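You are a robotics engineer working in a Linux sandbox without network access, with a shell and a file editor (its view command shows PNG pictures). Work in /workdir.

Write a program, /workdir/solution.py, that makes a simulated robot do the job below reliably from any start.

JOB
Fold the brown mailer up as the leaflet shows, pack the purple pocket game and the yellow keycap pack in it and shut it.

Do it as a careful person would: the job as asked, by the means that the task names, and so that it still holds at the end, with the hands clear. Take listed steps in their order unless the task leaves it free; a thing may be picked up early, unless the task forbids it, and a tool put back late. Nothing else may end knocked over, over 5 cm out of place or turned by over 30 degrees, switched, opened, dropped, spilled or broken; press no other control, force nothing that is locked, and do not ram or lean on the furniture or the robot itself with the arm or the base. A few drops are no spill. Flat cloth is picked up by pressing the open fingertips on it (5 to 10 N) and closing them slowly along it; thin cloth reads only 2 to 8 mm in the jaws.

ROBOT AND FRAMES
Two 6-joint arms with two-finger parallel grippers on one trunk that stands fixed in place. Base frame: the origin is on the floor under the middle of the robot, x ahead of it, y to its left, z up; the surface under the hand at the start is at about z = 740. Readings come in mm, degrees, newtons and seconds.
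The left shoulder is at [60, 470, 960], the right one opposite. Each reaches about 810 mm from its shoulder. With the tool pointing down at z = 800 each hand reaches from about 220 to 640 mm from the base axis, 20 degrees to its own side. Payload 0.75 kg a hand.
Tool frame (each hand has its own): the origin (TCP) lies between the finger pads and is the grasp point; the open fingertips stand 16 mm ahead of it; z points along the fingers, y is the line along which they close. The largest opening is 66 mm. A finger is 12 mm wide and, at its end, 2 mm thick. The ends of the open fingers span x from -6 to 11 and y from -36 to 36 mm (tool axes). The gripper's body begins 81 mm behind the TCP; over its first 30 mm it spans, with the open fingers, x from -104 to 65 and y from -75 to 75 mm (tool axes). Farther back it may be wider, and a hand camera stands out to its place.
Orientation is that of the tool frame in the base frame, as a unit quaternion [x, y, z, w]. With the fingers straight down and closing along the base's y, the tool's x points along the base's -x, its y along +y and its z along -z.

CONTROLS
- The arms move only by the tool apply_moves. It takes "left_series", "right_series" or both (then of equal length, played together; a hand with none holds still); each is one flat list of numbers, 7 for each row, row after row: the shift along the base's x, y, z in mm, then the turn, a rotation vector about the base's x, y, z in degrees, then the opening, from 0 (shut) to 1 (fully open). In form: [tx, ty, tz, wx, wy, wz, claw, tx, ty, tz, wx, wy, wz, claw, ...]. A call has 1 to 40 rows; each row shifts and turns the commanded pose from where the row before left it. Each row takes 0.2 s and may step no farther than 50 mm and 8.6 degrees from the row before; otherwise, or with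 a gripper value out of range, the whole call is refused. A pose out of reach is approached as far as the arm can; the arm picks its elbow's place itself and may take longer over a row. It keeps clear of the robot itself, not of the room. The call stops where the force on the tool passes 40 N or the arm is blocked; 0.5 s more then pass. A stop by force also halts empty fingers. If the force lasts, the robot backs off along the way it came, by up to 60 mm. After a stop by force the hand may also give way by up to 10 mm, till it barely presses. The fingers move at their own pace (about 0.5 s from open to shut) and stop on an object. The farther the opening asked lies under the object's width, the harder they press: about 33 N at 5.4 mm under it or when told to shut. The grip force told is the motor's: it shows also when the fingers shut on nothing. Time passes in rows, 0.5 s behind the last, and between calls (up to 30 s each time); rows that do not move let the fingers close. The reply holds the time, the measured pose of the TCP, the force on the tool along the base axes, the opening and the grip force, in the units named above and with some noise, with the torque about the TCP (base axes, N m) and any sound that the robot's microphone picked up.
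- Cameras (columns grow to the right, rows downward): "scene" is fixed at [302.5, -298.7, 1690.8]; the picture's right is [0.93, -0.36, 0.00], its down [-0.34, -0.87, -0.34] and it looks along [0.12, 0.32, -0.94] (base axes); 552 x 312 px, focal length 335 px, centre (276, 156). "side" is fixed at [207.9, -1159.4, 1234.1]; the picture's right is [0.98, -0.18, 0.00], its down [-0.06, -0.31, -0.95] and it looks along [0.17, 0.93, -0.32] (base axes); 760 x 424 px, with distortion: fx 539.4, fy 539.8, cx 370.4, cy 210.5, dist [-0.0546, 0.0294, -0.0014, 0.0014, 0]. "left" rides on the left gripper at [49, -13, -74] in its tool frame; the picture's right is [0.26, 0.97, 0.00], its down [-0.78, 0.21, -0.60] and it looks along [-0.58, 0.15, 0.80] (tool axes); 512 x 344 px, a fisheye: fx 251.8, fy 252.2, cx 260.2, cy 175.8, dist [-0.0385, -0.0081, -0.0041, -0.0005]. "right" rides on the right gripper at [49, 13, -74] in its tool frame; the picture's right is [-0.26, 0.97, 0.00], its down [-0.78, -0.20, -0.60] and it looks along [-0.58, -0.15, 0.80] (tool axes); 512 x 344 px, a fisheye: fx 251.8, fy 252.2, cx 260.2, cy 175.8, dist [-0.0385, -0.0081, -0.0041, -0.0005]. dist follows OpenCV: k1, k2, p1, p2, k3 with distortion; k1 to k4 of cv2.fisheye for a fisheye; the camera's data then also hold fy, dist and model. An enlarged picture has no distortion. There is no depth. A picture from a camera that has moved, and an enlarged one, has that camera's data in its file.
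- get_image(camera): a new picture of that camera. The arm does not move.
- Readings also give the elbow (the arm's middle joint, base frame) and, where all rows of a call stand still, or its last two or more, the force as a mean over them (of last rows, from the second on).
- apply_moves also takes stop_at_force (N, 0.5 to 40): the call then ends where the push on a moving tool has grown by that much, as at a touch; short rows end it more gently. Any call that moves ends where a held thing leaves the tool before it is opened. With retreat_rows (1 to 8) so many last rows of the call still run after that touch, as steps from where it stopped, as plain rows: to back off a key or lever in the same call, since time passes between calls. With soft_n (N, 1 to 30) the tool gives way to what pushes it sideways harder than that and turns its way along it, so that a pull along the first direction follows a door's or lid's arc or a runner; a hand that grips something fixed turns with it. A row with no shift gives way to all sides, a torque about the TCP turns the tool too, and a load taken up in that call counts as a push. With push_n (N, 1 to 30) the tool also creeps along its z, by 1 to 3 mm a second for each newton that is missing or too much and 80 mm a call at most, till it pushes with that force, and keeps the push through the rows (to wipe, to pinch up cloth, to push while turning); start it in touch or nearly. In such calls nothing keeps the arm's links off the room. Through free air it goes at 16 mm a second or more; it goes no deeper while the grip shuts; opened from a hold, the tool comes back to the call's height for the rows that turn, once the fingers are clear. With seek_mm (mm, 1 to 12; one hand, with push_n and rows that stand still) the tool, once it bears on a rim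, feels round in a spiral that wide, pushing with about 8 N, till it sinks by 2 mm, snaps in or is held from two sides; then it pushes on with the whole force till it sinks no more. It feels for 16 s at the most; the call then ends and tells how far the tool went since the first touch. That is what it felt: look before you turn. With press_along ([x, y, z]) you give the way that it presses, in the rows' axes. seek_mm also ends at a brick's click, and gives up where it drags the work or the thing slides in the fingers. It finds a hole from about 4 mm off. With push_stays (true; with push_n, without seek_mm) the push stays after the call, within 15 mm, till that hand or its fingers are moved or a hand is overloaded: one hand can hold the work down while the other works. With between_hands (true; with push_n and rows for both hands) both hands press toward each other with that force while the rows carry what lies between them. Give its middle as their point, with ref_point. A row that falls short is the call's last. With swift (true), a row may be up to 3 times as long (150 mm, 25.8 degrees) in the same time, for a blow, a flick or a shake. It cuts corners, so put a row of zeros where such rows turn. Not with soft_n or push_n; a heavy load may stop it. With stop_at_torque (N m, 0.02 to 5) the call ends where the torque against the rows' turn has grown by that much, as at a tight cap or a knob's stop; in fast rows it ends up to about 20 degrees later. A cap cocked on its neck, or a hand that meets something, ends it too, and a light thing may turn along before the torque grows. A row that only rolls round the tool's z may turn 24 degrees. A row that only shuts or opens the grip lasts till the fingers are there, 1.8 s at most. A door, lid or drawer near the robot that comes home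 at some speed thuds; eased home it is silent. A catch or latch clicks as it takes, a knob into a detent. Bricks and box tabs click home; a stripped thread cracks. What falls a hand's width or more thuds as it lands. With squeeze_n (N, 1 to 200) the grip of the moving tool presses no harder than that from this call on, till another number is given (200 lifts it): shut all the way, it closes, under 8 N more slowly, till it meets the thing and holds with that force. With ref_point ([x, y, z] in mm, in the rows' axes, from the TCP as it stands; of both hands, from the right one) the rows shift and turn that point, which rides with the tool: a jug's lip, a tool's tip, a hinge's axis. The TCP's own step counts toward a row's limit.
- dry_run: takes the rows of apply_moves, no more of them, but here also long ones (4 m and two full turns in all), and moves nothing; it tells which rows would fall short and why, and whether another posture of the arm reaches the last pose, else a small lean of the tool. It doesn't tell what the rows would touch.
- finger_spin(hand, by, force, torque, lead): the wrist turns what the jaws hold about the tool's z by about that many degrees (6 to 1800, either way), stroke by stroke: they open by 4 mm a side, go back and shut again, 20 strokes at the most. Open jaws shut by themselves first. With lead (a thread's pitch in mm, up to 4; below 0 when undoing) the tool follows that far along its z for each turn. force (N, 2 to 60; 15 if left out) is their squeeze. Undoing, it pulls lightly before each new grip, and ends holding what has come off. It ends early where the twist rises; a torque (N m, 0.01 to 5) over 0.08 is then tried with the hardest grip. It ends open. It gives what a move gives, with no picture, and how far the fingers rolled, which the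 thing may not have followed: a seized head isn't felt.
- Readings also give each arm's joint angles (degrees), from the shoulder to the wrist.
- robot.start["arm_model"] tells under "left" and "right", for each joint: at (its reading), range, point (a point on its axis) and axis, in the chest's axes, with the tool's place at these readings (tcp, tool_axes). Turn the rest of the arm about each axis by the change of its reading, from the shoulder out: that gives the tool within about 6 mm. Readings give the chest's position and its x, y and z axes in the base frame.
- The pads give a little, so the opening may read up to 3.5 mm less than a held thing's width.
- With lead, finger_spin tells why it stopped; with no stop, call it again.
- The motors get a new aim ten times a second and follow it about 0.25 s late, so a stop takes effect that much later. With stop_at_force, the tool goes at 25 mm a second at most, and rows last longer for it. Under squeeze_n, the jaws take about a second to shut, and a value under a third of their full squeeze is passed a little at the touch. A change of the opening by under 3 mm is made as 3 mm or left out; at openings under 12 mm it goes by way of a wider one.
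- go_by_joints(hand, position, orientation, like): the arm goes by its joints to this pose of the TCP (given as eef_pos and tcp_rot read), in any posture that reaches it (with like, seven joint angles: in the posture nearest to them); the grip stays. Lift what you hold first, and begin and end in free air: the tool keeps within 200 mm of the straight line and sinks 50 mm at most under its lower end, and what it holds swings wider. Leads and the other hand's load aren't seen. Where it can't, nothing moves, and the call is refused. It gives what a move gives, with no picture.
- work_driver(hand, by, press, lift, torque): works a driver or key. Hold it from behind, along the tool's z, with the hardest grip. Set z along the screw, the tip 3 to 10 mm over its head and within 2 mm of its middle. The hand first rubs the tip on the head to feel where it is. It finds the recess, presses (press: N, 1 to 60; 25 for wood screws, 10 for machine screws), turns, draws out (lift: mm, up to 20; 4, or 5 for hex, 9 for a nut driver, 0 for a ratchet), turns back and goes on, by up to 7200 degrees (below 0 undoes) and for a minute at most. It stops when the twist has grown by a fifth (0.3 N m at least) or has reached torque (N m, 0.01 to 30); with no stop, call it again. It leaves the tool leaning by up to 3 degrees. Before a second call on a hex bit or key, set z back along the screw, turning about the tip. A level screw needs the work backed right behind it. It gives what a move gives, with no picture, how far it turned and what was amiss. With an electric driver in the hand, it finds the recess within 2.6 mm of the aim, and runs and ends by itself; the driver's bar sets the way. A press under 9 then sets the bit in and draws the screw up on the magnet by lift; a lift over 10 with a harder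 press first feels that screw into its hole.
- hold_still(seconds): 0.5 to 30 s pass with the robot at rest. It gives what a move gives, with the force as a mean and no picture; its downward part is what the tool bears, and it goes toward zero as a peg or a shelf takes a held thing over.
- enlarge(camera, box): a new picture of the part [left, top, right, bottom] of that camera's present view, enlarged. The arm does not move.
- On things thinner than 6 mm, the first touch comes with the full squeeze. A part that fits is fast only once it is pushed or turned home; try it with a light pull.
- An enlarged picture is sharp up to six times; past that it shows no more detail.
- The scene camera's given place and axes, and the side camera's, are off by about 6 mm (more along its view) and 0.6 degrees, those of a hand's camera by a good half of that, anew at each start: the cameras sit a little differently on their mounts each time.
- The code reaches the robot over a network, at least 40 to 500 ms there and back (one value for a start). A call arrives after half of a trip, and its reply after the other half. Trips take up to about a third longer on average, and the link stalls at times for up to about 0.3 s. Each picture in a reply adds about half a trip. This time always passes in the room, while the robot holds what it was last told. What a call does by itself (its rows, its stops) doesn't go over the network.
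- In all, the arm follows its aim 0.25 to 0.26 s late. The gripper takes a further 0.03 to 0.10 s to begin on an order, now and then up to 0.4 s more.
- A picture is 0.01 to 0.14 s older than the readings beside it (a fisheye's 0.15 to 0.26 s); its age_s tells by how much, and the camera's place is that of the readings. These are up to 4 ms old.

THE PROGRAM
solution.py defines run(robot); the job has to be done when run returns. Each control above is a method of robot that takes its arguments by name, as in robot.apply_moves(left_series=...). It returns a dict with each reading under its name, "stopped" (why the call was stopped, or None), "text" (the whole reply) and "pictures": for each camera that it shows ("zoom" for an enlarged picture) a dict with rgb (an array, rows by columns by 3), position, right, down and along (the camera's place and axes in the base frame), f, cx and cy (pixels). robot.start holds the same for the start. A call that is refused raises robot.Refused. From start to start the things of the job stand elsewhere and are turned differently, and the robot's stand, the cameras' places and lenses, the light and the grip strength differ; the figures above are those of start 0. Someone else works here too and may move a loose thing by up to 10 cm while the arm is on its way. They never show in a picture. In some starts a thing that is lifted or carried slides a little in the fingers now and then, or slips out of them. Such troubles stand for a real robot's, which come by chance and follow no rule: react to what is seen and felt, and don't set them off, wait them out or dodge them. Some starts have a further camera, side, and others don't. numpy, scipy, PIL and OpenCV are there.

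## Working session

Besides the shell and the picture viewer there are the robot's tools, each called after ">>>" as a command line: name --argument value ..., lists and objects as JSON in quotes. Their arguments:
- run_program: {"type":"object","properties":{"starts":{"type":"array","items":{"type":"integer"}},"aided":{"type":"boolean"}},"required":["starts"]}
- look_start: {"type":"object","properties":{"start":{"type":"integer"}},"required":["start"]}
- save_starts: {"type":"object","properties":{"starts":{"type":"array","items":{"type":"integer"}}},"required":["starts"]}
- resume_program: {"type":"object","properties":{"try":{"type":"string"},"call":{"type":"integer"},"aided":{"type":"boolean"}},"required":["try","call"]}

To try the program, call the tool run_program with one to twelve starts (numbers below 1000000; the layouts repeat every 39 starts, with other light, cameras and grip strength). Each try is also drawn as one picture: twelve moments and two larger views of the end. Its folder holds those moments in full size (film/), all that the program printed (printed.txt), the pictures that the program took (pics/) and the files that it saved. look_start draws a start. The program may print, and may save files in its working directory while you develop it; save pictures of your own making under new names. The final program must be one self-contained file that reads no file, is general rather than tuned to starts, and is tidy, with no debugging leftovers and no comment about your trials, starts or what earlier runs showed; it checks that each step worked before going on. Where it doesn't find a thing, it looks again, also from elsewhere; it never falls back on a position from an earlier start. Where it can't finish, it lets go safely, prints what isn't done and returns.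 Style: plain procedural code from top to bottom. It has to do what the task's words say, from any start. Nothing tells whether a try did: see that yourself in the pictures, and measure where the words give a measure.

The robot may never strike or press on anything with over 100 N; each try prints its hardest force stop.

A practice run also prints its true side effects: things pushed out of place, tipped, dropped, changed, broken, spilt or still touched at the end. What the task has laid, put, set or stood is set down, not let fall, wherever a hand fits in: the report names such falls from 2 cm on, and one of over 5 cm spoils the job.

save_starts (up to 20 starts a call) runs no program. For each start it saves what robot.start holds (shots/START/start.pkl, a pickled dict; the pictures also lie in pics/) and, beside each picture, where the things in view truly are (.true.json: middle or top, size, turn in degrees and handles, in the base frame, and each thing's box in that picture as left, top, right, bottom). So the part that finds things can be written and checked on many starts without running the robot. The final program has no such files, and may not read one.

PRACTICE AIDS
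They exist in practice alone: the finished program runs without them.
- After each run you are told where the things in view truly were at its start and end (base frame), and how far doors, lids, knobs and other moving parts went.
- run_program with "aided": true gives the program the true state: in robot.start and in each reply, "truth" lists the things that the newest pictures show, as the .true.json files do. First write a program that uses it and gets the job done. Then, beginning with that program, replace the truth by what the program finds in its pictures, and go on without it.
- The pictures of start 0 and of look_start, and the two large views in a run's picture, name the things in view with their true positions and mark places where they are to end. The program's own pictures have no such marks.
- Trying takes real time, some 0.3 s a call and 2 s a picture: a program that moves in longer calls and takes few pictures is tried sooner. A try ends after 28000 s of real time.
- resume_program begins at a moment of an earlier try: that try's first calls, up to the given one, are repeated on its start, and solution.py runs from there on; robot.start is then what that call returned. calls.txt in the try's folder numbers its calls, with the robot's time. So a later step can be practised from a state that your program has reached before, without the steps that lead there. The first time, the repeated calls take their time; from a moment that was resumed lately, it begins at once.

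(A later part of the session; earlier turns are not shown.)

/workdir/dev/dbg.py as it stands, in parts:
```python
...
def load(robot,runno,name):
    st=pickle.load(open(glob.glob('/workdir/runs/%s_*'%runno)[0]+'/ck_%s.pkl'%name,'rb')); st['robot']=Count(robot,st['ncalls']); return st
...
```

```bash
cd /workdir/dev; for f in e9.py e16.py ears.py side.py; do echo "#### $f"; cat $f; done
```

```text
#### e9.py
def run(robot):
    robot=Count(robot); st=setup20(robot); p=lambda *a: P(st,*a)
    try:
        move(st,left=[row(p(0,420,260))],right=[row(p(0,-420,260))]); robot.get_image(camera='scene')
        h='right'; o='left'; s=-1
        H=frame((5,-s*134,2),lean(o,33,0,90))
        move(st,**{o:[at(st,shifted(H,(0,-s*60,120)),60),at(st,shifted(H,(0,0,30)),60)]}); press_down(st,o,H,60,15); rp(st,'hold',o)
        slide(st,o,H,60,(300,-65,0)); follow(st,{o:[at(st,H,60,(0,0,-20))]},HANDS); rp(st,'slid',o); st['place']=trueplace(st['reply'])
        move(st,**{h:[at(st,frame((150,s*150,150),lean(h,0,-15)),66)]})
        hook(st,h,h+' wing',(171,s*119.5),lean(h,0,-15),29,gap=6)
        ck(st,'a')
        G=lambda b,w,d,op,F=(0,0,0): at(st,wing_grip(h,b,w,d),op,F)
        move(st,20,**{h:[at(st,frame((150,s*130,120),lean(h,10,0,60)),50),at(st,shifted(wing_grip(h,0,43,70),(0,0,30)),50),G(0,43,62,50)]}); print(read_joints(st,h))
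        follow(st,{h:[G(0,43,d,op) for d,op in steps((62,50),(48,56),(31,46),(22,16),count=4)]},HANDS); rp(st,'fork',h)
        follow(st,{h:[G(0,43,22,0)]*4},HANDS,squeeze_n=20); rp(st,'pinch',h)
        ck(st,'b')
        for a,b in (((0,43),(30,30)),((30,30),(60,10)),((60,10),(90,0))):
            follow(st,{h:[G(*k,22,0) for k in steps(a,b)]},HANDS); rp(st,'up',h)
        ck(st,'c')
        slide(st,o,H,60,(402,0,0),{h:(wing_grip(h,90,0,22),0)}); follow(st,{o:[at(st,H,60,(0,0,-20))]},HANDS)
        rp(st,'drag',h); rp(st,'drag',o); ck(st,'d'); st['place']=trueplace(st['reply'])
        for a,b in (((90,0),(110,0)),((110,0),(130,0)),((130,0),(148,-3))):
            follow(st,{h:[G(*k,22,0) for k in steps(a,b)]},HANDS); rp(st,'over',h)
        wait(st,4)
        follow(st,{h:[G(*k,22,0) for k in steps((148,-3),(88,-6),count=10)]},HANDS); rp(st,'back',h)
        follow(st,{h:[G(88,0,d,40) for d in (22,22,22,35,50,70,90)]},HANDS,squeeze_n=200); rp(st,'free',h); snap(st,'free','side',(50,0,80)); snap(st,'free2','scene',(50,0,80))
        ck(st,'e')
    finally: dump()
#### e16.py
def ear(st,h,wall,F,top=138):
    s=SIDE[h]; name=h+' '+wall+' ear'; sg={'front':-1,'back':1}[wall]
    def A(a,clear=0,r=None):
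        away=np.interp(a,(50,130),{'front':(-15,6),'back':(-12,-24)}[wall])
        r=r or np.interp(a,(60,top),(24,14))
        return against({**F,name:a},name,(sg*(52.5+r),s*119),lean(h,48,away),clear)
    pre=shifted(A(-25,8),(0,s*45,35))
    move(st,30,**{h:[at(st,frame((-40 if wall=='front' else 10,s*190,130),pre[:3,:3]),0),at(st,pre,0),at(st,A(-25,8),0)]})
    st['robot'].get_image(camera='scene')
    follow(st,{h:[at(st,A(*k)) for k in steps((-25,8),(-25,0),count=2)+steps((-25,0),(65,0),(top,0),count=8)]},HANDS); rp(st,'top',h)
    wait(st,4)
    follow(st,{h:[at(st,A(*k,14)) for k in steps((top,0),(65,4),count=8)]+[at(st,shifted(A(65,4,14),(0,s*d,d*.8))) for d in (15,40,70)]},HANDS)
def hold(st,h,force=26):
    s=SIDE[h]; H=frame((0,s*134,2),lean(h,33,0,90))
    move(st,30,**{h:[at(st,shifted(H,(0,s*40,90)),60),at(st,shifted(H,(0,0,25)),60)]}); press_down(st,h,H,60,force); rp(st,'hold',h)
def run(robot):
    st=load(robot,'028','a'); p=lambda *a: P(st,*a)
    try:
        h='right'; o='left'; s=-1
        H=frame((0,-s*134,2),lean(o,33,0,90))
        follow(st,{o:[at(st,H,60,(0,0,-f)) for f in (23,26)]},HANDS)
        def B(a,clear=0,f=0): return at(st,against({'back':a},'back',(102,s*58),lean(h,np.interp(a,(90,140),(52,30)),np.interp(a,(90,140),(22,6))),clear),0,(0,0,-f))
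        pre=B(77,14)
        move(st,30,**{h:[at(st,frame((-40,s*200,130),lean(h,40,0,0))),row(shifted(pre[0],(0,s*110,50))),pre]}); st['robot'].get_image(camera='scene')
        follow(st,{h:[B(*k) for k in steps((77,14),(77,0),count=3)+steps((77,0),(115,0),(138,0),count=6)]},HANDS)
        for a,f in ((146,8),(152,14),(156,19),(159,23)):
            follow(st,{h:[B(a,0,f)]*2},HANDS); rp(st,'f%d'%f,h)
        wait(st,3); rp(st,'wait',h)
        follow(st,{h:[B(*k) for k in steps((159,0,23),(140,0,0),count=3)+steps((140,0),(110,0),(88,10),count=5)]+[row(shifted(B(88,10)[0],(0,s*d,d*.4))) for d in (20,50,80,110)]},HANDS); rp(st,'free',h); ck(st,'a')
        st['place']=trueplace(st['reply'])
        Rf=lean(h,25,-15,-90); v=-s*50
        def E(psi,d,op,out=0,dz=0): return at(st,finger_at(carry(about_crease('front',psi),(-109.5,v,0))+Rf[:,2]*d+[-out,0,dz],Rf,op,(1,0,0)),op)
        def T(r,psi,op,dz=0,f=0): return at(st,finger_at(carry(about_crease('front',psi),(-52.5-r,v,0))+[0,0,dz],Rf,op,(1,0,0)),op,(0,0,-f))
        move(st,30,**{h:[at(st,frame((-60,s*200,130),lean(h,40,0,0)),50),E(12,7,50,8,90),E(12,7,50,8,30),E(12,8,50,8)]}); st['robot'].get_image(camera='scene')
        follow(st,{h:[E(*k) for k in steps((12,8,50,8),(12,8,50,0),count=2)+steps((12,8,50,0),(45,7,50,0),count=8)]},HANDS)
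        follow(st,{h:[E(*k) for k in steps((45,7,50),(72,13,50),count=7)]+[T(*k) for k in steps((44,75,50),(46,120,30),(50,140,24),count=7)]},HANDS); rp(st,'140',h)
        for a,f in ((146,8),(152,14),(156,19),(159,23)):
            follow(st,{h:[T(50,a,24,0,f)]*2},HANDS); rp(st,'f%d'%f,h)
        wait(st,3); rp(st,'wait',h)
        follow(st,{h:[T(*k) for k in steps((50,159,24,0,23),(48,141,28,0,0),count=3)+steps((48,141,28),(46,110,40),(50,80,50),count=5)]+[T(50,80,50,dz) for dz in (15,35,60)]},HANDS); rp(st,'free',h)
        ck(st,'b')
        st['place']=trueplace(st['reply']); F={'front':88,'back':88}
        for wall in ('front','back'): ear(st,'right',wall,F)
        hold(st,'right',18); lift(st,'left',(0,40,90))
        for wall in ('front','back'): ear(st,'left',wall,F)
        move(st,left=[at(st,frame((-40,260,150),lean('left',20)))])
        snap(st,'free','scene',(0,0,30),170); wait(st,.5); rep(st,'end')
        ck(st,'c')
    finally: dump()
#### ears.py
def ear_pose(hand, wall, inner, outer, v, z=38, tilt=66, trail=0):
    """Jaws from the side; the fingertips stand inner and outer mm inside the wall's middle plane."""
    sign, yaw = {"front": (-1, 7 + 0.4 * trail), "back": (1, -0.6 * trail)}[wall]
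    rotation = rz(SIDE[hand] * yaw) @ lean(hand, tilt, 0, -90)
    return finger_at((sign * (52.5 - inner), SIDE[hand] * v, z), rotation, inner - outer, (sign, 0, 0)), inner - outer


def ear_keys():
    keys = []
    for angle in range(-30, 91, 10):
        radius, height, tilt, trail, opening = (np.interp(angle, (35, 90), ends) for ends in
                                                ((41, 33), (17, 38), (50, 66), (15, 0), (20, 48)))
        inner = radius * np.sin(np.radians(angle))
        keys.append((inner, inner - opening, 81.5 + radius * np.cos(np.radians(angle)), height, tilt, trail))
    return keys


def fold_ear(state, hand, wall):
    def key(*values):
        return at(state, *ear_pose(hand, wall, *values))

    arc = ear_keys()
    move(state, **{hand: [key(-22, -42, 165, 60, 50, 15), key(-22, -42, 125, 20, 50, 15)]}); state['robot'].get_image(camera='scene')
    follow(state, {hand: [key(*k) for k in arc[:9]]}, HANDS)
    follow(state, {hand: [key(*k) for k in arc[9:]]}, HANDS)
    inward = steps(arc[-1][:3], (31, -14, 70), (25, -6, 60), (19, -1.5, 53), (12.3, -1.5, 52), count=3)
    follow(state, {hand: [key(*k) for k in inward]}, HANDS); rp(state,'pinch',hand)
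    rest(state, 4)
    outward = steps(inward[-1], (26, -1.5, 56), (33, -1.5, 72), (33, -1.5, 84), (30, -4, 110), count=3)
    follow(state, {hand: [key(*k) for k in outward] + [key(30, -4, 140, 50), key(30, -4, 170, 70)]}, HANDS); rp(state,'free',hand)


#### side.py
def side_pose(hand, upper, opening, tilt):
    """The upper, later inner, fingertip stands at (v, z) of the hand's own side."""
    s = SIDE[hand]
    rotation = lean(hand, tilt, np.interp(tilt, (8, 18, 30), (-30, -20, -8)))
    point = (np.interp(tilt, (2, 7), (5, -1)), s * upper[0], upper[1])
    return finger_at(point, rotation, opening, rx(-s * tilt) @ (0, s, 0)), opening


def inner_spot(outer, top, inner, along):
    """(v, z) of a point on the inner wall's outer face, that far from its crease."""
    frames = panel_frames({"left outer": outer, "left top": top, "left inner": inner})
    return carry(frames["left inner"], (0, 147.1 + along, 0))[1:]


def carry_pose(hand, outer, top, inner, opening, tilt):
    """The upper finger bears the inner wall's free edge, and further on its face."""
    slope = np.radians(max(outer + top + inner, 113 - tilt))
    tip = inner_spot(outer, top, inner, 54.6) - 12 * np.array([np.cos(slope), np.sin(slope)])
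    return side_pose(hand, tip, opening, tilt)


def roll_pose(hand, top, inner, along, tilt):
    """One fingertip backs the outer wall, the other bears on the inner wall."""
    upper = inner_spot(90, top, inner, along)
    return side_pose(hand, upper, (84.7 - upper[0]) / np.cos(np.radians(tilt)), tilt)


CARRY_KEYS = [(0, 1, 15, 0, 48), (3, 5, 21, 0, 50), (15, 9, 24, 0, 54), (35, 14, 28, 10, 56), (60, 23, 32, 45, 52),
              (80, 31, 36, 60, 45), (88, 40, 38, 56, 32)]
ROLL_KEYS = [(48, 40, 40, 24), (68, 40, 37, 15), (88, 40, 37, 7), (94, 50, 44, 2), (85, 80, 42, 2), (72, 108, 42, 2)]


def floor_hold(hand):
    return frame((-4, SIDE[hand] * 97, 3.5), lean(hand, -2.5, -8, 180))


def hold_floor(st,h,force=22):
    H=floor_hold(h)
    move(st,30,**{h:[at(st,shifted(H,(0,SIDE[h]*30,120)),60),at(st,shifted(H,(0,0,70)),60)]}); press_down(st,h,H,60,force); rp(st,'hold',h)


def roll_side(st,h):
    s=SIDE[h]; R=lean(h,0,-3,180)
    move(st,30,**{h:[at(st,frame((-10,s*185,100),R),66)]})
    hook(st,h,h+' inner',(0,s*201.7),R,29,gap=6)
    S=lambda v,z,op,t: at(st,*side_pose(h,(v,z),op,t))
    C=lambda *k: at(st,*carry_pose(h,*k))
    Q=lambda *k: at(st,*roll_pose(h,*k))
    move(st,30,**{h:[at(st,frame((-10,s*200,100),R),0),S(215,70,0,46),S(212,12,0,46)]}); st['robot'].get_image(camera='scene')
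    K=CARRY_KEYS
    follow(st,{h:[S(*k) for k in steps((212,12,0,46),(207,5,0,47),(196,4,0,48),count=3)]+[C(*k) for k in steps(*K[:4],count=4)]},HANDS); rp(st,'35',h)
    follow(st,{h:[C(*k) for k in steps(*K[3:],count=5)]},HANDS); rp(st,'88',h)
    K=ROLL_KEYS
    follow(st,{h:[Q(*K[0])]+[Q(*k) for k in steps(*K[:4],count=4)]},HANDS); rp(st,'144',h)
    pose=roll_pose(h,*K[-1])[0]
    follow(st,{h:[Q(*k) for k in steps(*K[3:],count=5)]+[at(st,pose,0)]*3},HANDS); rp(st,'pinch',h)
    for f in (14,22,28):
        follow(st,{h:[at(st,shifted(pose,(0,0,-3)),0,(0,0,-f*k)) for k in (.6,.8,1,1)]},HANDS); rp(st,'f%d'%f,h)
        if 'click' in st['reply']['text']: print(st['reply'].get('heard')); break
    follow(st,{h:[at(st,pose,0)]+[at(st,pose,24)]*2+[at(st,shifted(pose,(0,0,z)),24) for z in (8,25,45,65,85)]},HANDS); rp(st,'free',h)
```

```bash
cd /workdir/dev; for f in lid.py e21.py e27.py e28.py e29.py; do echo "#### $f"; cat $f; done
```

```text
#### lid.py
def flap_grip(hand, lid, flap, reach):
    """Jaws astride the tuck flap from the hand's own side, with the tips that far inside its edge."""
    grip = frame((240, SIDE[hand] * 67.2, CARD / 2), rz(-SIDE[hand] * 30) @ lean(hand, 90) @ rz(180)) @ frame((0, 0, reach))
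    return panel_frames({"back": 88, "lid": lid, "flap": flap})["flap"] @ grip


def wing_pose(hand, inner, outer, v, z=108, tilt=66, trail=0):
    rotation = rz(SIDE[hand] * -0.6 * trail) @ lean(hand, tilt, 0, -90)
    return finger_at((52.5 + 0.035 * z - inner, SIDE[hand] * v, z), rotation, inner - outer, (1, 0, 0)), inner - outer


def wing_keys():
    keys = []
    for angle in range(-10, 91, 10):
        radius, height, tilt, trail, opening = (np.interp(angle, (35, 90), ends) for ends in
                                                ((28, 33), (91, 108), (60, 66), (15, 0), (20, 48)))
        inner = radius * np.sin(np.radians(angle))
        keys.append((inner, inner - opening, 73.8 + radius * np.cos(np.radians(angle)), height, tilt, trail))
    return keys


def rim_hold(hand):
    return frame((-26, SIDE[hand] * 66, 62.5), lean(hand, 52, 0, 90))


def corner_pose(hand, lid, flap, ahead, behind, clear, tilt):
    """One fingertip on the lid behind the flap's crease, the other ahead of it on the flap; and their joint force."""
    frames = panel_frames({"back": 89, "lid": lid, "flap": flap})
    rear = carry(frames["lid"], (211.2 - behind, -SIDE[hand] * 12, -clear))
    front = carry(frames["flap"], (211.2 + ahead, -SIDE[hand] * 12, 0))
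    chord = rear - front
    pitch = ry(np.degrees(np.arctan2(-chord[2], chord[0])))
    on_flap = 1.0 * max(flap - 66, 0) / ahead
    on_lid = (6.0 * (11 + 0.41 * lid) - on_flap * (101.7 * np.cos(np.radians(flap)) + ahead)) / (101.7 - behind)
    force = on_flap * frames["flap"][:3, 2] + max(on_lid, 0) * frames["lid"][:3, 2]
    middle = (rear + front) / 2 + pitch[:, 2] * 6 * np.sin(np.radians(tilt))
    return frame(middle, pitch @ lean(hand, tilt, 0, -90)), np.linalg.norm(chord), force


CORNER_KEYS = [(0, 66, 35, -8, 13, 30), (14, 78, 35, 8, 7, 28), (25, 80, 35, 15, 0, 26), (45, 92, 35, 20, 0, 18),
               (54, 114, 34, 20, 0, 12), (66, 114, 32, 20, 0, 12)]


def steer(state, hand, path, rows=6):
    """Follows a path against a load, making up after every few rows for how far the soft arm has given way."""
    trim = np.zeros(3)
    for first in range(0, len(path), rows):
        part = path[first:first + rows]
        if not follow(state, {hand: [(shifted(pose, trim), opening, force) for pose, opening, force in part]}, HANDS):
            return False
        miss = part[-1][0][:3, 3] - hand_pose(state, hand)[:3, 3]
        trim = np.clip(trim + 0.7 * miss, -12, 12); rp(state,'m%d'%first,hand); print('      miss',miss.round(1))
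    return True


def lid_pose(hand, lid, pitch, opening, clear=0, tilt=0, behind=20):
    """The rear fingertip on the lid."""
    rear = carry(panel_frames({"back": 88, "lid": lid})["lid"], (211.2 - behind, SIDE[hand] * 25, -clear))
    return finger_at(rear, ry(pitch) @ lean(hand, tilt, 0, -90), opening, (-1, 0, 0)), opening


def pack(st,h,t,z,u):
    G=frame((0,0,5),lean(h,0,-14,180)); ch=st['chain'][h]
    def cost(yaw):
        q=posture(ch,on_table((*t[:2],yaw))@G); return abs(q[5]+60)+1000*np.linalg.norm(forward(ch,q)[0][:3,:3]-(on_table((0,0,yaw))@G)[:3,:3])
    yaw=min((t[2]+90,t[2]-90),key=cost); g=on_table((*t[:2],yaw))@G
    move(st,30,**{h:[row(shifted(g,(0,0,110)),66),row(shifted(g,(0,0,35)),66)]})
    move(st,8,**{h:[row(g,66)]}); rp(st,'at',h,True)
    follow(st,{h:[row(g,0)]*4},HANDS,squeeze_n=15); rp(st,'grip',h,True)
    B=lambda u,zz,op=0: at(st,frame((u,0,zz))@G,op)
    move(st,25,HANDS,**{h:[row(shifted(g,(0,0,78)),0),at(st,frame((-5,SIDE[h]*150,78))@G,0),B(0,78)]}); rp(st,'over',h,True)
    move(st,8,HANDS,**{h:[B(0,z+4),B(u,z+2),B(u,z-1)]}); rp(st,'down',h,True)
    w=st['reply'][h+'_width']+10
    follow(st,{h:[B(u,z,w)]*3+[B(u,z+k,w) for k in (8,20,45,75,95)]},HANDS,squeeze_n=200)
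    move(st,30,**{h:[at(st,frame((-30,SIDE[h]*200,110))@G,w)]})
def fold_flap(st,h,top=122):
    G=lambda f,d,op: at(st,flap_grip(h,0,f,d),op)
    move(st,30,**{h:[G(0,-70,30),G(0,-15,30)]}); st['robot'].get_image(camera='scene')
    follow(st,{h:[G(0,d,30) for d in (-5,5,12,17)]+[G(0,17,0)]*4},HANDS,squeeze_n=10); rp(st,'pinch',h)
    follow(st,{h:[G(f,17,0) for f, in steps((0,),(top,),count=20)]},HANDS); rp(st,'top',h); wait(st,4)
    follow(st,{h:[G(f,17,0) for f, in steps((top,),(72,),count=8)]},HANDS)
    follow(st,{h:[G(72,d,26) for d in (17,17,10,0,-15,-40,-70)]},HANDS,squeeze_n=200); rp(st,'free',h)
def fold_wing(st,h):
    key=lambda *k: at(st,*wing_pose(h,*k)); arc=wing_keys()
    move(st,30,**{h:[key(-14,-34,190,125,60,15),key(-14,-34,135,95,60,15),key(-14,-34,102,91,60,15)]}); st['robot'].get_image(camera='scene')
    follow(st,{h:[key(*k) for k in arc[:6]]},HANDS); rp(st,'40',h)
    follow(st,{h:[key(*k) for k in arc[6:]]},HANDS); rp(st,'90',h)
    inward=steps(arc[-1][:3],(31,-14,62),(25,-6,52),(19,-1.5,45),(12.3,-1.5,44),count=3)
    follow(st,{h:[key(*k) for k in inward]},HANDS); rp(st,'pinch',h); wait(st,4)
    outward=steps(inward[-1],(26,-1.5,48),(33,-1.5,64),(33,-1.5,76),(30,-4,102),count=3)
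    follow(st,{h:[key(*k) for k in outward]+[key(30,-4,135,120),key(30,-4,170,135)]},HANDS); rp(st,'free',h)
def hold_rim(st,h,force=24):
    H=rim_hold(h)
    move(st,30,**{h:[at(st,shifted(H,(-10,SIDE[h]*110,60)),38),at(st,shifted(H,(0,0,20)),38)]}); press_down(st,h,H,38,force); rp(st,'hold',h)
def edge_hold(hand):
    return frame((-27, SIDE[hand] * 77, 62.6), lean(hand, 38, 0, 90))
#### e21.py
def hold(st,h,force=26):
    s=SIDE[h]; H=frame((0,s*134,2),lean(h,33,0,90))
    move(st,30,**{h:[at(st,shifted(H,(0,s*40,90)),60),at(st,shifted(H,(0,0,25)),60)]}); press_down(st,h,H,60,force); rp(st,'hold',h)
def side(st,h):
    s=SIDE[h]; R=lean(h,0,-3,180)
    move(st,30,**{h:[at(st,frame((-10,s*185,100),R),66)]}); st['robot'].get_image(camera='scene')
    hook(st,h,h+' inner',(0,s*201.7),R,29,gap=6); ck(st,h+'a')
    S=lambda v,z,op,t: at(st,*side_pose(h,(v,z),op,t))
    move(st,30,**{h:[at(st,frame((-10,s*200,100),R),0),S(215,70,0,46),S(210,12,0,46)]})
    K=raise_keys()
    follow(st,{h:[S(*k) for k in steps((210,12,0,46),(207,7,0,46),*K[:3],count=3)]},HANDS); rp(st,'edge',h)
    follow(st,{h:[S(*k) for k in steps(*K[2:5],count=5)]},HANDS); rp(st,'under',h)
    follow(st,{h:[S(*k) for k in steps(*K[4:],count=4)]},HANDS); rp(st,'up',h); ck(st,h+'b')
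    follow(st,{h:[S(*k) for k in steps(K[-1],(86,58,12,68),(80,72,26,68),(66,89,45,62),count=3)]},HANDS); rp(st,'open',h)
    Q=lambda *k: at(st,*roll_pose(h,*k))
    follow(st,{h:[Q(*k) for k in steps((40,30,49),(65,32,46),(90,31,42),count=5)]},HANDS); rp(st,'90',h); ck(st,h+'c')
    follow(st,{h:[Q(*k) for k in steps((90,31,42),(115,30,38),(135,30,35),count=5)]},HANDS); rp(st,'135',h)
    follow(st,{h:[Q(*k) for k in steps((135,30,35),(160,33,29),count=5)]},HANDS); rp(st,'160',h)
    follow(st,{h:[Q(*k) for k in steps((160,33,29),(174,36,23),count=5)]},HANDS); rp(st,'174',h); print(sound(st))
    pose=roll_pose(h,180,37,21.6)[0]
    follow(st,{h:[at(st,pose,4)]*4},HANDS,squeeze_n=12); rp(st,'pinch',h); print(sound(st)); ck(st,h+'d'); wait(st,4)
    follow(st,{h:[at(st,pose,30)]*4},HANDS,squeeze_n=200); rp(st,'free',h)
def run(robot):
    st=load(robot,'042','a')
    try:
        st['place']=trueplace(st['reply'])
        hold(st,'right',20); lift(st,'left',(0,40,90))
        move(st,left=[at(st,frame((-60,190,150),lean('left',30,-15,-90)),46)])
        for wall in ('front','back'): fold_ear(st,'left',wall)
        ck(st,'a')
        side(st,'left')
    finally: dump()
#### e27.py
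def sweep(st,h):
    key=lambda *k: at(st,*wing_pose(h,*k)); arc=wing_keys()
    move(st,30,**{h:[key(-14,-34,190,125,60,15),key(-14,-34,135,95,60,15),key(-14,-34,102,91,60,15)]}); st['robot'].get_image(camera='scene')
    for k in range(2,12,3):
        follow(st,{h:[key(*q) for q in arc[max(k-2,0):k+1]]},HANDS); rp(st,str(k*10-10),h)
    inward=steps(arc[-1][:3],(31,-14,62),(25,-6,52),(19,-1.5,45),(12.3,-1.5,44),count=3)
    follow(st,{h:[key(*k) for k in inward[:6]]},HANDS); rp(st,'in',h)
    follow(st,{h:[key(*k) for k in inward[6:]]},HANDS); rp(st,'pinch',h); wait(st,4)
    outward=steps(inward[-1],(26,-1.5,48),(33,-1.5,64),(33,-1.5,76),(30,-4,102),count=3)
    follow(st,{h:[key(*k) for k in outward]+[key(30,-4,135,120),key(30,-4,170,135)]},HANDS); rp(st,'free',h)
def run(robot):
    st=load(robot,'059','b')
    try:
        st['place']=trueplace(st['reply'])
        lift(st,'right',(0,-20,40)); move(st,right=[at(st,shifted(rim_hold('right'),(-10,-110,60)),38)])
        hold_rim(st,'left'); st['place']=trueplace(st['reply']); ck(st,'a')
        sweep(st,'right'); snap(st,'a','scene',(0,0,70),130)
        lift(st,'left',(0,20,40)); move(st,left=[at(st,shifted(rim_hold('left'),(-10,110,60)),38)]); st['place']=trueplace(st['reply'])
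        hold_rim(st,'right'); st['place']=trueplace(st['reply']); ck(st,'b')
        sweep(st,'left'); ck(st,'c'); snap(st,'b','scene',(0,0,70),130)
    finally: dump()
#### e28.py
def run(robot):
    st=load(robot,'061','c')
    try:
        lift(st,'right',(0,-10,25)); st['place']=trueplace(st['reply']); h='left'
        H=edge_hold('right'); press_down(st,'right',H,34,27); rp(st,'hold','right'); st['place']=trueplace(st['reply'])
        L=lambda *k: at(st,*lid_pose(h,*k)); C=lambda *k: at(st,*corner_pose(h,*k))
        p,op,_=corner_pose(h,*CORNER_KEYS[0])
        move(st,30,**{h:[at(st,shifted(p,(0,150,30)),op),at(st,shifted(p,(0,0,18)),op)]}); st['robot'].get_image(camera='scene')
        move(st,10,**{h:[at(st,shifted(p,(0,0,4)),op)]}); rp(st,'at',h)
        steer(st,h,[C(*k) for k in steps(*CORNER_KEYS,count=6)]); ck(st,'a'); snap(st,'a','scene',(0,0,70),130)
    finally: dump()
#### e29.py
def run(robot):
    st=load(robot,'064','a')
    try:
        h='left'; C=lambda *k: at(st,*corner_pose(h,*k))
        steer(st,h,[C(*k) for k in steps(CORNER_KEYS[-1],(76,104,20,20,0,12),count=5)])
        lift(st,'right',(0,-60,60)); rp(st,'off','right')
        def L(lid,pitch,f):
            rear=carry(panel_frames({"back":89,"lid":lid})["lid"],(191.2,-SIDE[h]*12,-1.5))
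            return at(st,finger_at(rear,ry(pitch)@lean(h,14,0,-90),26,(-1,0,0)),26,(0,0,-f))
        steer(st,h,[L(*k) for k in steps((76,-35,3),(82,0,3),(90,8,4),count=5)],5)
        for f in (6,9,12):
            follow(st,{h:[L(91,8,f)]*3},HANDS); rp(st,'f%d'%f,h)
        ck(st,'a'); wait(st,5)
        lift(st,h,(0,30,80)); rp(st,'free',h); wait(st,5); rp(st,'later',h); snap(st,'b','scene',(0,0,70),130); snap(st,'c','side',(0,0,70),130)
    finally: dump()
```

```bash
cd /workdir/dev; for f in dbg.py geo.py t.py mk.sh mont.py tops.py cal2.py; do echo "#### $f"; cat $f; done; ls ../runs | tail -5; ls ../shots/20 ../shots/20/pics
```

```text
#### dbg.py


import pickle
OUT={}
def tdict(r):
    t=r['truth']; t=t if isinstance(t,list) else t['things']
    return {x['name'].replace('brown mailer ',''):x for x in t}
SHORT={'front wall':'F','back wall':'B','lid':'L','tuck flap':'T'}
for _h in('left','right'):
    for _n,_s in(('front ear','fe'),('back ear','be'),('outer wall','o'),('wall top','t'),('inner wall','i'),('lid wing','w')): SHORT[_h+' '+_n]=_h[0]+_s
def angs(r):
    if 'truth' not in r: return ''
    T=tdict(r); m=T.get('brown mailer',{})
    return '[%d] %s %s t%s '%(len(T),np.array(m.get('centre',[0])).astype(int),m.get('yaw',-90)+90,m.get('tilt'))+' '.join('%s:%d'%(s,T[n]['now']) for n,s in SHORT.items() if n in T and abs(T[n]['now'])>0.6)
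def trueplace(r):
    T=tdict(r); m=T['brown mailer']
    return np.array([*m['centre'][:2],m['yaw']+90.])
def rep(st,tag):
    Mi=inverse(on_table(st['place']))
    print(tag.ljust(8),*[h[0].upper()+str(carry(Mi,hand_pose(st,h)[:3,3]).round().astype(int))+'f'+str(np.round(st['reply'][h+'_force']).astype(int)) for h in HANDS],angs(st['reply']),'STOP '+st['reply']['stopped'][:60] if st['reply']['stopped'] else '')
def snap(st,tag,cam='scene',at=(0,0,30),half=220):
    if cam not in st['start']['pictures']: cam='scene'
    if cam in HANDS:
        OUT[tag]=st['robot'].get_image(camera=cam)['pictures'][cam]; return
    c=st['start']['pictures'][cam]; loc=carry(inverse(camera_frame(c))@on_table(st['place']),at); u=pixels(c,loc); H,W=c['rgb'].shape[:2]
    w=half*c['f']/np.linalg.norm(loc); h=w*H/W; u=np.clip(u,[w,h],[W-w,H-h])
    OUT[tag]=st['robot'].enlarge(camera=cam,box=[int(u[0]-w),int(u[1]-h),int(u[0]+w),int(u[1]+h)])['pictures']['zoom']
def dump(): pickle.dump(OUT,open('out.pkl','wb'))
def setup20(robot):
    st=new_state(robot); st['place']=np.array([316,-14.1,1.7])
    st['offset']={'left':np.array([-.2,.8,-1.1,-.2,2,-2.3]),'right':np.array([-1.3,.3,-.4,3.3,1.2,.3])}
    return st
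def P(st,u,v,z,R=np.eye(3)): return on_table(st['place'])@frame((u,v,z),R@DOWN)
def wait(st,s): st['reply']=st['robot'].hold_still(seconds=s)
np.set_printoptions(suppress=True,linewidth=200)
def rp(st,tag,h,short=False):
    Mi=inverse(on_table(st['place'])); H=Mi@hand_pose(st,h); w=st['reply'][h+'_width']
    print(tag.ljust(6),h[0],carry(H,(0,w/2,0)).round().astype(int),carry(H,(0,-w/2,0)).round().astype(int),'w',w,st['reply'][h+'_grasp_force'],'f',np.round(st['reply'][h+'_force']).astype(int),'' if short else angs(st['reply']),st['reply']['stopped'] or '')
import glob,os
class Count:
    def __init__(s,robot,n=0): s.r=robot; s.n=n; s.start=robot.start; s.Refused=robot.Refused
    def __getattr__(s,name):
        f=getattr(s.r,name)
        def g(**k):
            s.n+=1; return f(**k)
        return g
def ck(st,name):
    d={k:v for k,v in st.items() if k!='robot'}; d['ncalls']=st['robot'].n
    pickle.dump(d,open('ck_%s.pkl'%name,'wb')); print('CK',name,st['robot'].n,'t',st['reply'].get('clock'))
def load(robot,runno,name):
    st=pickle.load(open(glob.glob('/workdir/runs/%s_*'%runno)[0]+'/ck_%s.pkl'%name,'rb')); st['robot']=Count(robot,st['ncalls']); return st
def now(st,name):
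  try: return now_(st,name)
  except KeyError: return '?'
def now_(st,name): return tdict(st['reply'])[name.replace('wing','lid wing').replace('inner','inner wall')+(' wall' if name in('front','back') else '')]['now']
def tips(st,h,outward):
    H=inverse(on_table(st['place']))@hand_pose(st,h); w=st['reply'][h+'_width']; sg=np.sign(H[:3,1]@outward)
    return ' '.join('(%.1f %.1f)'%(q@outward,q[2]) for q in (carry(H,(0,-sg*w/2,0)),carry(H,(0,sg*w/2,0))))
def lift(st,h,by=(0,0,90)):
    pose,op,_=st['last'][h]
    follow(st,{h:[row(pose,op)]+[row(shifted(pose,np.array(by)*k),op) for k in (.1,.3,.6,1)]},HANDS)
def sound(st):
    t=st['reply']['text']; return ' '.join(l for l in t.split('\n') if 'sound' in l.lower() or 'click' in l.lower())
def miss(st,h,tag):
    ch=st['chain'][h]; q=read_joints(st,h); w=solve_joints(ch,st['last'][h][0],q+st['offset'][h])-st['offset'][h]
    print(tag,(q-w).round(2),q.round(),(hand_pose(st,h)[:3,3]-st['last'][h][0][:3,3]).round(1),st['reply'][h+'_force'],st['reply']['stopped'])
def prose(st): return ' | '.join(l for l in st['reply']['text'].split('\n') if not re.match(r'(left|right|chest|clock)[_ :]',l))
#### geo.py
import pickle,sys,glob,itertools
from scipy.spatial import ConvexHull,cKDTree
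for _f in sorted(glob.glob('/workdir/dev/p[0-9]_*.py')): exec(open(_f).read())
np.set_printoptions(suppress=True,linewidth=200,precision=1)
def box(x,y,d): return np.array([(a,b,-c) for a in x for b in y for c in d],float)
def pieces(hand,w):
    P={}
    for s in (1,-1):
        v=[]
        for d,xl,xh,yi,yo in ((0,-5,7,0,1.5),(56,-23,24,4.4,26),(76,-30,30,6,28),(95,-30,30,7,28)):
            v+=[(x,s*(w/2+y),-d) for x in(xl,xh) for y in(yi,yo)]
        P['f%+d'%s]=np.array(v,float)
    P['rail']=np.vstack([box((-31,31),(-25,25),(95,114)),box((-18,18),(-74,74),(95,114))])
    c=-13*SIDE[hand]
    P['cam']=box((43,65),(c-10,c+10),(86,106)); P['stalk']=box((25,50),(c-4,c+4),(96,106))
    P['prop']=box((-90,-25),(-15,15),(120,152))
    P['house']=np.vstack([box((-104,-80),(-22,22),(100,150)),box((-130,-100),(-22,22),(115,160))])
    P['base']=box((-32,32),(-32,32),(114,216))
    return P
def cloud(V,step=7):
    h=ConvexHull(V); out=[]
    for s in h.simplices:
        a,b,c=V[s]; n=int(max(np.linalg.norm(a-b),np.linalg.norm(a-c),np.linalg.norm(b-c))/step)+1
        out+=[a+(b-a)*i/n+(c-a)*j/n for i in range(n+1) for j in range(n+1-i)]
    out=np.array(out); _,k=np.unique(np.round(out/(step*.6)),axis=0,return_index=True); return np.vstack([V,out[k]])
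_C={}
def hand_cloud(hand,w):
    if hand not in _C:
        P=pieces(hand,0); cl={k:cloud(v,4 if k[0]=='f' else 9) for k,v in P.items()}
        _C[hand]=(np.vstack(list(cl.values())),np.concatenate([[k]*len(v) for k,v in cl.items()]))
    p,n=_C[hand]; p=p.copy(); p[n=='f+1',1]+=w/2; p[n=='f-1',1]-=w/2; return p,n
def panel_dist(pts,name,pose):
    L=carry(inverse(pose),pts); O=PANELS[name][3]; a=O[None]; e=(np.roll(O,-1,0)-O)[None]; d=L[:,None,:2]-a
    t=np.clip((d*e).sum(-1)/(e*e).sum(-1),0,1); dist=np.linalg.norm(d-t[...,None]*e,axis=-1).min(1)
    cr=((d[...,1]<0)!=(d[...,1]-e[...,1]<0))&(d[...,0]<e[...,0]*d[...,1]/np.where(e[...,1]==0,1e-9,e[...,1]))
    dist[cr.sum(1)%2==1]=0
    return np.hypot(dist,np.maximum(np.abs(L[:,2]-1.5)-1.5,0))
class _R: start=pickle.load(open('/workdir/shots/20/start.pkl','rb'))
ST=new_state(_R)
def joints(hand,pose,q=None):
    ch=ST['chain'][hand]; q=posture(ch,pose)
    T,_,pts=forward(ch,q); return q,np.linalg.norm(T[:3,3]-pose[:3,3])+np.linalg.norm(turn_vector(T[:3,:3]@pose[:3,:3].T)),pts
def arm_cloud(hand,pose,w,q=None):
    q,err,pts=joints(hand,pose,q); p,n=hand_cloud(hand,w)
    return q,err,carry(pose,p),n,np.linspace(pts[2],pts[4],16)
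def check(M,folds,poses,skip=(),tipskip=14):
    """poses: hand->(pose in base, opening). returns dict of clearances"""
    out={}; A={}
    for h,(pose,w) in poses.items():
        q,err,p,n,fore=A[h]=arm_cloud(h,pose,w); loc=hand_cloud(h,w)[0]; far=loc[:,2]<-tipskip
        out[h[0]+' ik']=round(err,1); out[h[0]+' q']=q.round().astype(int).tolist()
        out[h[0]+' table']=round(p[far,2].min()-TABLE)
        out[h[0]+' beam']=round(np.hypot(np.maximum(p[:,0]-178,0),np.maximum(p[:,2]-833,0)).min())
        near=[]
        for name,f in panel_frames(folds).items():
            if name in skip or abs(f[2,2]-1)<1e-6 and abs(f[2,3])<1e-6: continue
            d=panel_dist(p[far],name,M@f); k=d.argmin(); near.append((round(d[k]),name,str(n[far][k])))
        out[h[0]+' near']=sorted(near)[:3]
    if len(A)==2:
        a,b=A['left'],A['right']; t=cKDTree(b[2])
        out['hands']=round(min(t.query(a[2])[0].min(),t.query(a[4])[0].min()-35,cKDTree(a[2]).query(b[4])[0].min()-35,cKDTree(a[4]).query(b[4])[0].min()-70))
    return out
def draw(M,folds,poses,views=((0,0),(90,0),(0,90)),scale=.9,size=(400,330),title=''):
    ims=[]
    for az,el in views:
        R=np.array([[0,-1,0],[0,0,-1],[1,0,0.]])@ry(-el)@rz(-az); c=M[:3,3]+[0,0,100]
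        im=np.full((size[1],size[0],3),255,np.uint8); items=[]
        for name,f in panel_frames(folds).items():
            O=PANELS[name][3]; V=carry(M@f,np.vstack([np.c_[O,0*O[:,0]],np.c_[O,0*O[:,0]+3]])); sh=.6+.4*abs((M@f)[:3,2]@[.3,.5,.8]); items.append((V,(110*sh,170*sh,220*sh)))
        items.append((np.array([(x,y,z) for x in(100,178) for y in(-300,300) for z in(760,833)],float),(215,215,215)))
        for h,(pose,w) in poses.items():
            for k,V in pieces(h,w).items(): items.append((carry(pose,V),(200,120,90) if h=='left' else (90,160,90)))
            pts=joints(h,pose)[2]; items.append((np.vstack([p+box((-25,25),(-25,25),(-25,25)) for p in(pts[2],pts[4])]),(170,170,170)))
        for V,col in sorted(items,key=lambda it:-((it[0].mean(0)-c)@R.T)[2]):
            uv=(((V-c)@R.T)[:,:2]*scale+np.array(size)/2).astype(np.int32); H=cv2.convexHull(uv); o=im.copy(); cv2.fillConvexPoly(o,H,col); im=cv2.addWeighted(o,.6,im,.4,0); cv2.polylines(im,[H],True,(40,40,40),1,cv2.LINE_AA)
        cv2.putText(im,title,(4,14),0,.45,(0,0,255),1); ims.append(im)
    return np.hstack(ims)

def brief(c):
    return ' '.join('%s=%s'%(k,v if 'near' not in k else [(a,b.replace('left','l').replace('right','r'),d) for a,b,d in v[:2]]) for k,v in c.items() if not (k.endswith('ik') and v<1) and not (k.endswith('beam') and v>30) and not (k.endswith('table') and v>12))
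#### t.py
exec(open('/workdir/dev/geo.py').read()); exec(open('/workdir/dev/lid.py').read())
M=on_table((388,0,4)); F={'front':89,'back':89,'flap':68}
for k in HANDS: F.update({k+' front ear':89.5,k+' back ear':89.5,k+' outer':90,k+' top':94,k+' inner':85,k+' wing':88})
h='left'; H={'right':(M@edge_hold('right'),34)}
for k in CORNER_KEYS:
    p,op,f=corner_pose(h,*k); G={**F,'lid':k[0],'flap':k[1]}; c=check(M,G,{h:(M@p,op),**H}); print('corner',k,round(op),f,brief({a:b for a,b in c.items() if a[0]!='r'}))
#### mk.sh
#!/bin/bash
cd /workdir; cat dev/p[0-9]_*.py dev/dbg.py "$@" > solution.py; python3 -m py_compile solution.py
#### mont.py
import pickle,numpy as np,cv2,sys,glob
d=sorted(glob.glob('/workdir/runs/*'))[-1] if sys.argv[1]=='last' else glob.glob('/workdir/runs/%s_*'%sys.argv[1])[0]
o=pickle.load(open(d+'/out.pkl','rb'))
nc=int(sys.argv[2]); w=int(sys.argv[3]); keys=sys.argv[4:] or [k for k in o if isinstance(o[k],dict) and 'rgb' in o[k]]
ims=[]
for k in keys:
    im=o[k]['rgb']; h=int(w*0.6); s=min(w/im.shape[1],h/im.shape[0]); im=cv2.resize(im,None,fx=s,fy=s,interpolation=cv2.INTER_AREA)
    c=np.zeros((h,w,3),np.uint8); c[:im.shape[0],:im.shape[1]]=im[:h,:w]
    cv2.putText(c,k,(4,16),0,0.55,(255,0,0),2); ims.append(c)
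while len(ims)%nc: ims.append(0*ims[0])
cv2.imwrite('/workdir/dev/m.png',np.vstack([np.hstack(ims[i:i+nc]) for i in range(0,len(ims),nc)])[:,:,::-1])
#### tops.py
import sys,pickle,glob
for _f in sorted(glob.glob('/workdir/dev/p[12]_*.py')): exec(open(_f).read())
ims=[]
for i in map(int,sys.argv[1:]):
    s=pickle.load(open('/workdir/shots/%d/start.pkl'%i,'rb')); p=s['pictures']['scene']; v=prepare(p,camera_frame(p))
    t=top_view(v,(450,0),800,4,TABLE)[::-1,::-1][75:325].astype(np.uint8).copy()
    P=lambda x,y:(int(200-y/4),int(125-(x-450)/4))
    for x in (178,385): cv2.line(t,P(x,-340),P(x,340),(255,0,0),1)
    for y in (-340,340): cv2.line(t,P(178,y),P(520,y),(255,0,0),1)
    cv2.putText(t,'%d cam %d,%d'%(i,*p['position'][:2]),(3,243),0,.45,(255,255,0),1); ims.append(t)
while len(ims)%4: ims.append(0*ims[0])
cv2.imwrite('/workdir/dev/m.png',np.vstack([np.hstack(ims[i:i+4]) for i in range(0,len(ims),4)])[:,:,::-1])
#### cal2.py
import sys,pickle
exec(open('/workdir/dev/p1_model.py').read())
from scipy.optimize import least_squares
J=[0,1,3,4,5,6]
def fk(m,q):
    T=frame((0,0,960.)); ax=[]
    for j in J:
        a=np.array(m['axis'][j]); a=a/np.linalg.norm(a); p=np.array(m['point'][j])
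        ax.append((carry(T,p),T[:3,:3]@a))
        T=T@hinge(p,a,q[j]-m['at'][j])
    A=np.array(m['tool_axes']).T; u,_,v=np.linalg.svd(A)
    return T@frame(m['tcp'],u@v),ax
def grav(T,ax):
    # gravity torques with rough masses
    ms=[(1,0.8,(ax[1][0]+ax[2][0])/2),(2,0.5,(ax[2][0]*1.2+ax[4][0]*.8)/2),(3,0.4,ax[4][0]*0.7+ax[2][0]*.3),(5,0.6,carry(T,[-12,0,-125]))]
    return np.array([sum(np.cross(c-ax[j][0],[0,0,-9.81e-3*mm])@ax[j][1] for k,mm,c in ms if k>=j) for j in range(6)])
for d in sys.argv[1:]:
    am,res=pickle.load(open(d+'/cal.pkl','rb'))
    for h in HANDS:
        D=[r for r in res if r[0]==h]; E=[];rows=[]
        for _,l,camr,camt,f,cmd in D:
            T,ax=fk(am[h],l[h+'_joint angles']); tool=frame(l[h+'_eef_pos'],Rot.from_quat(l[h+'_tcp_rot']).as_matrix())
            E.append(np.r_[T[:3,3]-tool[:3,3],turn_vector(T[:3,:3]@tool[:3,:3].T)])
            rows.append((tool,ax,grav(T,ax),camr,camt,np.linalg.cholesky(f['information']).T))
        print(d,h,'fk err',np.abs(E).max(0).round(2))
        def pred(x,r):
            tool,ax,g,camr,camt,L=r
            dq=x[:6]+x[12:18]*g+x[18:24]*np.tanh(g/0.03)
            T=np.eye(4)
            for (p,a),t in zip(ax,dq): T=T@hinge(p,a,t)
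            return frame(x[24:27],turn(x[27:30]))@T@camr@frame(x[6:9],turn(x[9:12]))
        def res_(x,sp):
            o=[]
            for r in rows:
                e=inverse(r[4])@pred(x,r); o.append(r[5]@np.r_[e[:3,3],turn_vector(e[:3,:3])])
            return np.r_[np.concatenate(o)*2,x/sp]
        for name,sp in(('off',[3]*6+[3]*3+[.5]*3+[1e-4]*18),('off+sag',[3]*6+[3]*3+[.5]*3+[1]*6+[1e-4]*12),('off+sag+play',[3]*6+[3]*3+[.5]*3+[1]*12+[1e-4]*6),('all',[3]*6+[3]*3+[.5]*3+[1]*12+[3]*3+[.3]*3)):
            s=least_squares(res_,np.zeros(30),args=(np.array(sp),),x_scale=np.array(sp))
            te=[]
            for r in rows:
                tp=carry(inverse(r[3])@r[0],[0,0,16]); te.append(carry(pred(s.x,r),tp)-carry(r[4],tp))
            print(' ',name,'cost %.0f'%s.cost,'tip rms',np.sqrt(np.mean(np.square(te),0)).round(2),'dq',s.x[:6].round(1),'mount',s.x[6:12].round(1),'sag',s.x[12:18].round(2),'play',s.x[18:24].round(2),s.x[24:].round(1) if name=='all' else '')
061_start20
062_start20
063_start20
064_start20
065_start20
../shots/20:
pics
start.pkl

../shots/20/pics:
000_left.json
000_left.png
000_left.true.json
000_right.json
000_right.png
000_right.true.json
000_scene.json
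000_scene.png
000_scene.true.json
000_side.json
000_side.png
000_side.true.json
```

View /workdir/start0/pics/000_scene.png

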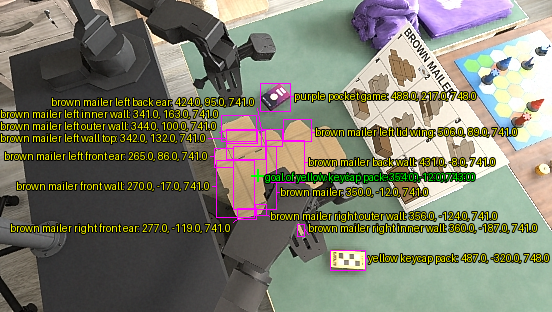

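View /workdir/start0/pics/000_side.png

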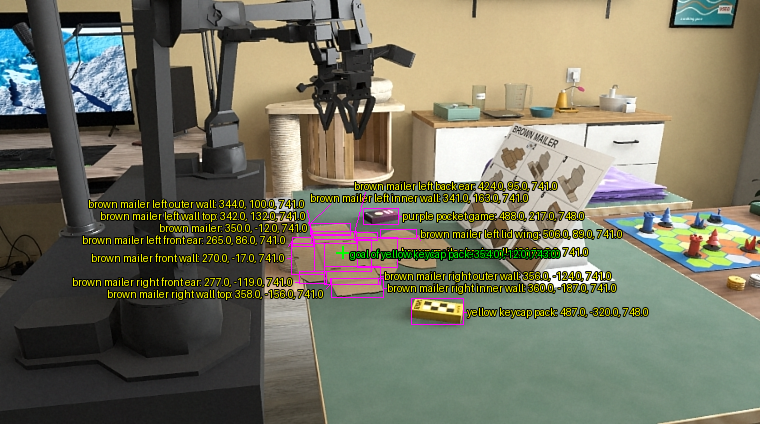

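```bash
cd /workdir; python3 -c "
import json
t=json.load(open('shots/20/pics/000_scene.true.json'))
t=t if isinstance(t,list) else t['things']
for x in t[:40]:
    if 'brown mailer ' in x['name'] and 'front wall' not in x['name']: continue
    print(x)
"; ls runs/065_start20 runs/065_start20/pics | head -30; cat runs/065_start20/calls.txt | tail -3 | cut -c1-200
```

```text
{'name': 'brown mailer', 'centre': [316.0, -14.0, 741.0], 'size': [166.0, 105.0, 3.0], 'yaw': -88.0, 'tilt': 0, 'foot_top_z': [740.0, 743.0], 'box': [249, 156, 307, 204]}
{'name': 'purple pocket game', 'centre': [437.0, 232.0, 748.0], 'size': [56.0, 82.0, 17.0], 'yaw': 35.0, 'tilt': 0, 'foot_top_z': [740.0, 757.0]}
{'name': 'yellow keycap pack', 'centre': [402.0, -379.0, 748.0], 'size': [44.0, 90.0, 17.0], 'yaw': -41.0, 'tilt': 0, 'foot_top_z': [740.0, 757.0], 'box': [379, 187, 405, 218]}
runs/065_start20:
calls.txt
ck_a.pkl
film
film.png
out.pkl
pics
printed.txt
solution.py

runs/065_start20/pics:
290_zoom.json
290_zoom.png
291_zoom.json
291_zoom.png
224 672.6 s hold_still
225 672.6 s enlarge
226 672.7 s enlarge
```

```bash
cd /workdir; cat > dev/items0.py <<'E'
import json,cv2,numpy as np,pickle
ims={'purple pocket game':[], 'yellow keycap pack':[]}
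for i in range(39):
    s=pickle.load(open('shots/%d/start.pkl'%i,'rb'))
    for cam in('left','right'):
        t=json.load(open('shots/%d/pics/000_%s.true.json'%(i,cam))); t=t if isinstance(t,list) else t['things']
        for x in t:
            if x['name'] in ims and 'box' in x:
                l,tp,r,b=x['box']; c=((l+r)//2,(tp+b)//2); h=max(r-l,b-tp)*0.75
                if r-l<45 or l<3 or r>508: continue
                im=cv2.getRectSubPix(s['pictures'][cam]['rgb'],(int(2*h),int(2*h)),c)
                ims[x['name']].append(cv2.resize(im,(130,130),interpolation=cv2.INTER_CUBIC))
rows=[]
for k,v in ims.items():
    print(k,len(v)); v=(v+[0*v[0]]*20)[:20]; rows+=[np.hstack(v[:10]),np.hstack(v[10:])]
cv2.imwrite('dev/m.png',np.vstack(rows)[:,:,::-1])
E
python3 dev/items0.py
```

```text
purple pocket game 49
yellow keycap pack 44
```

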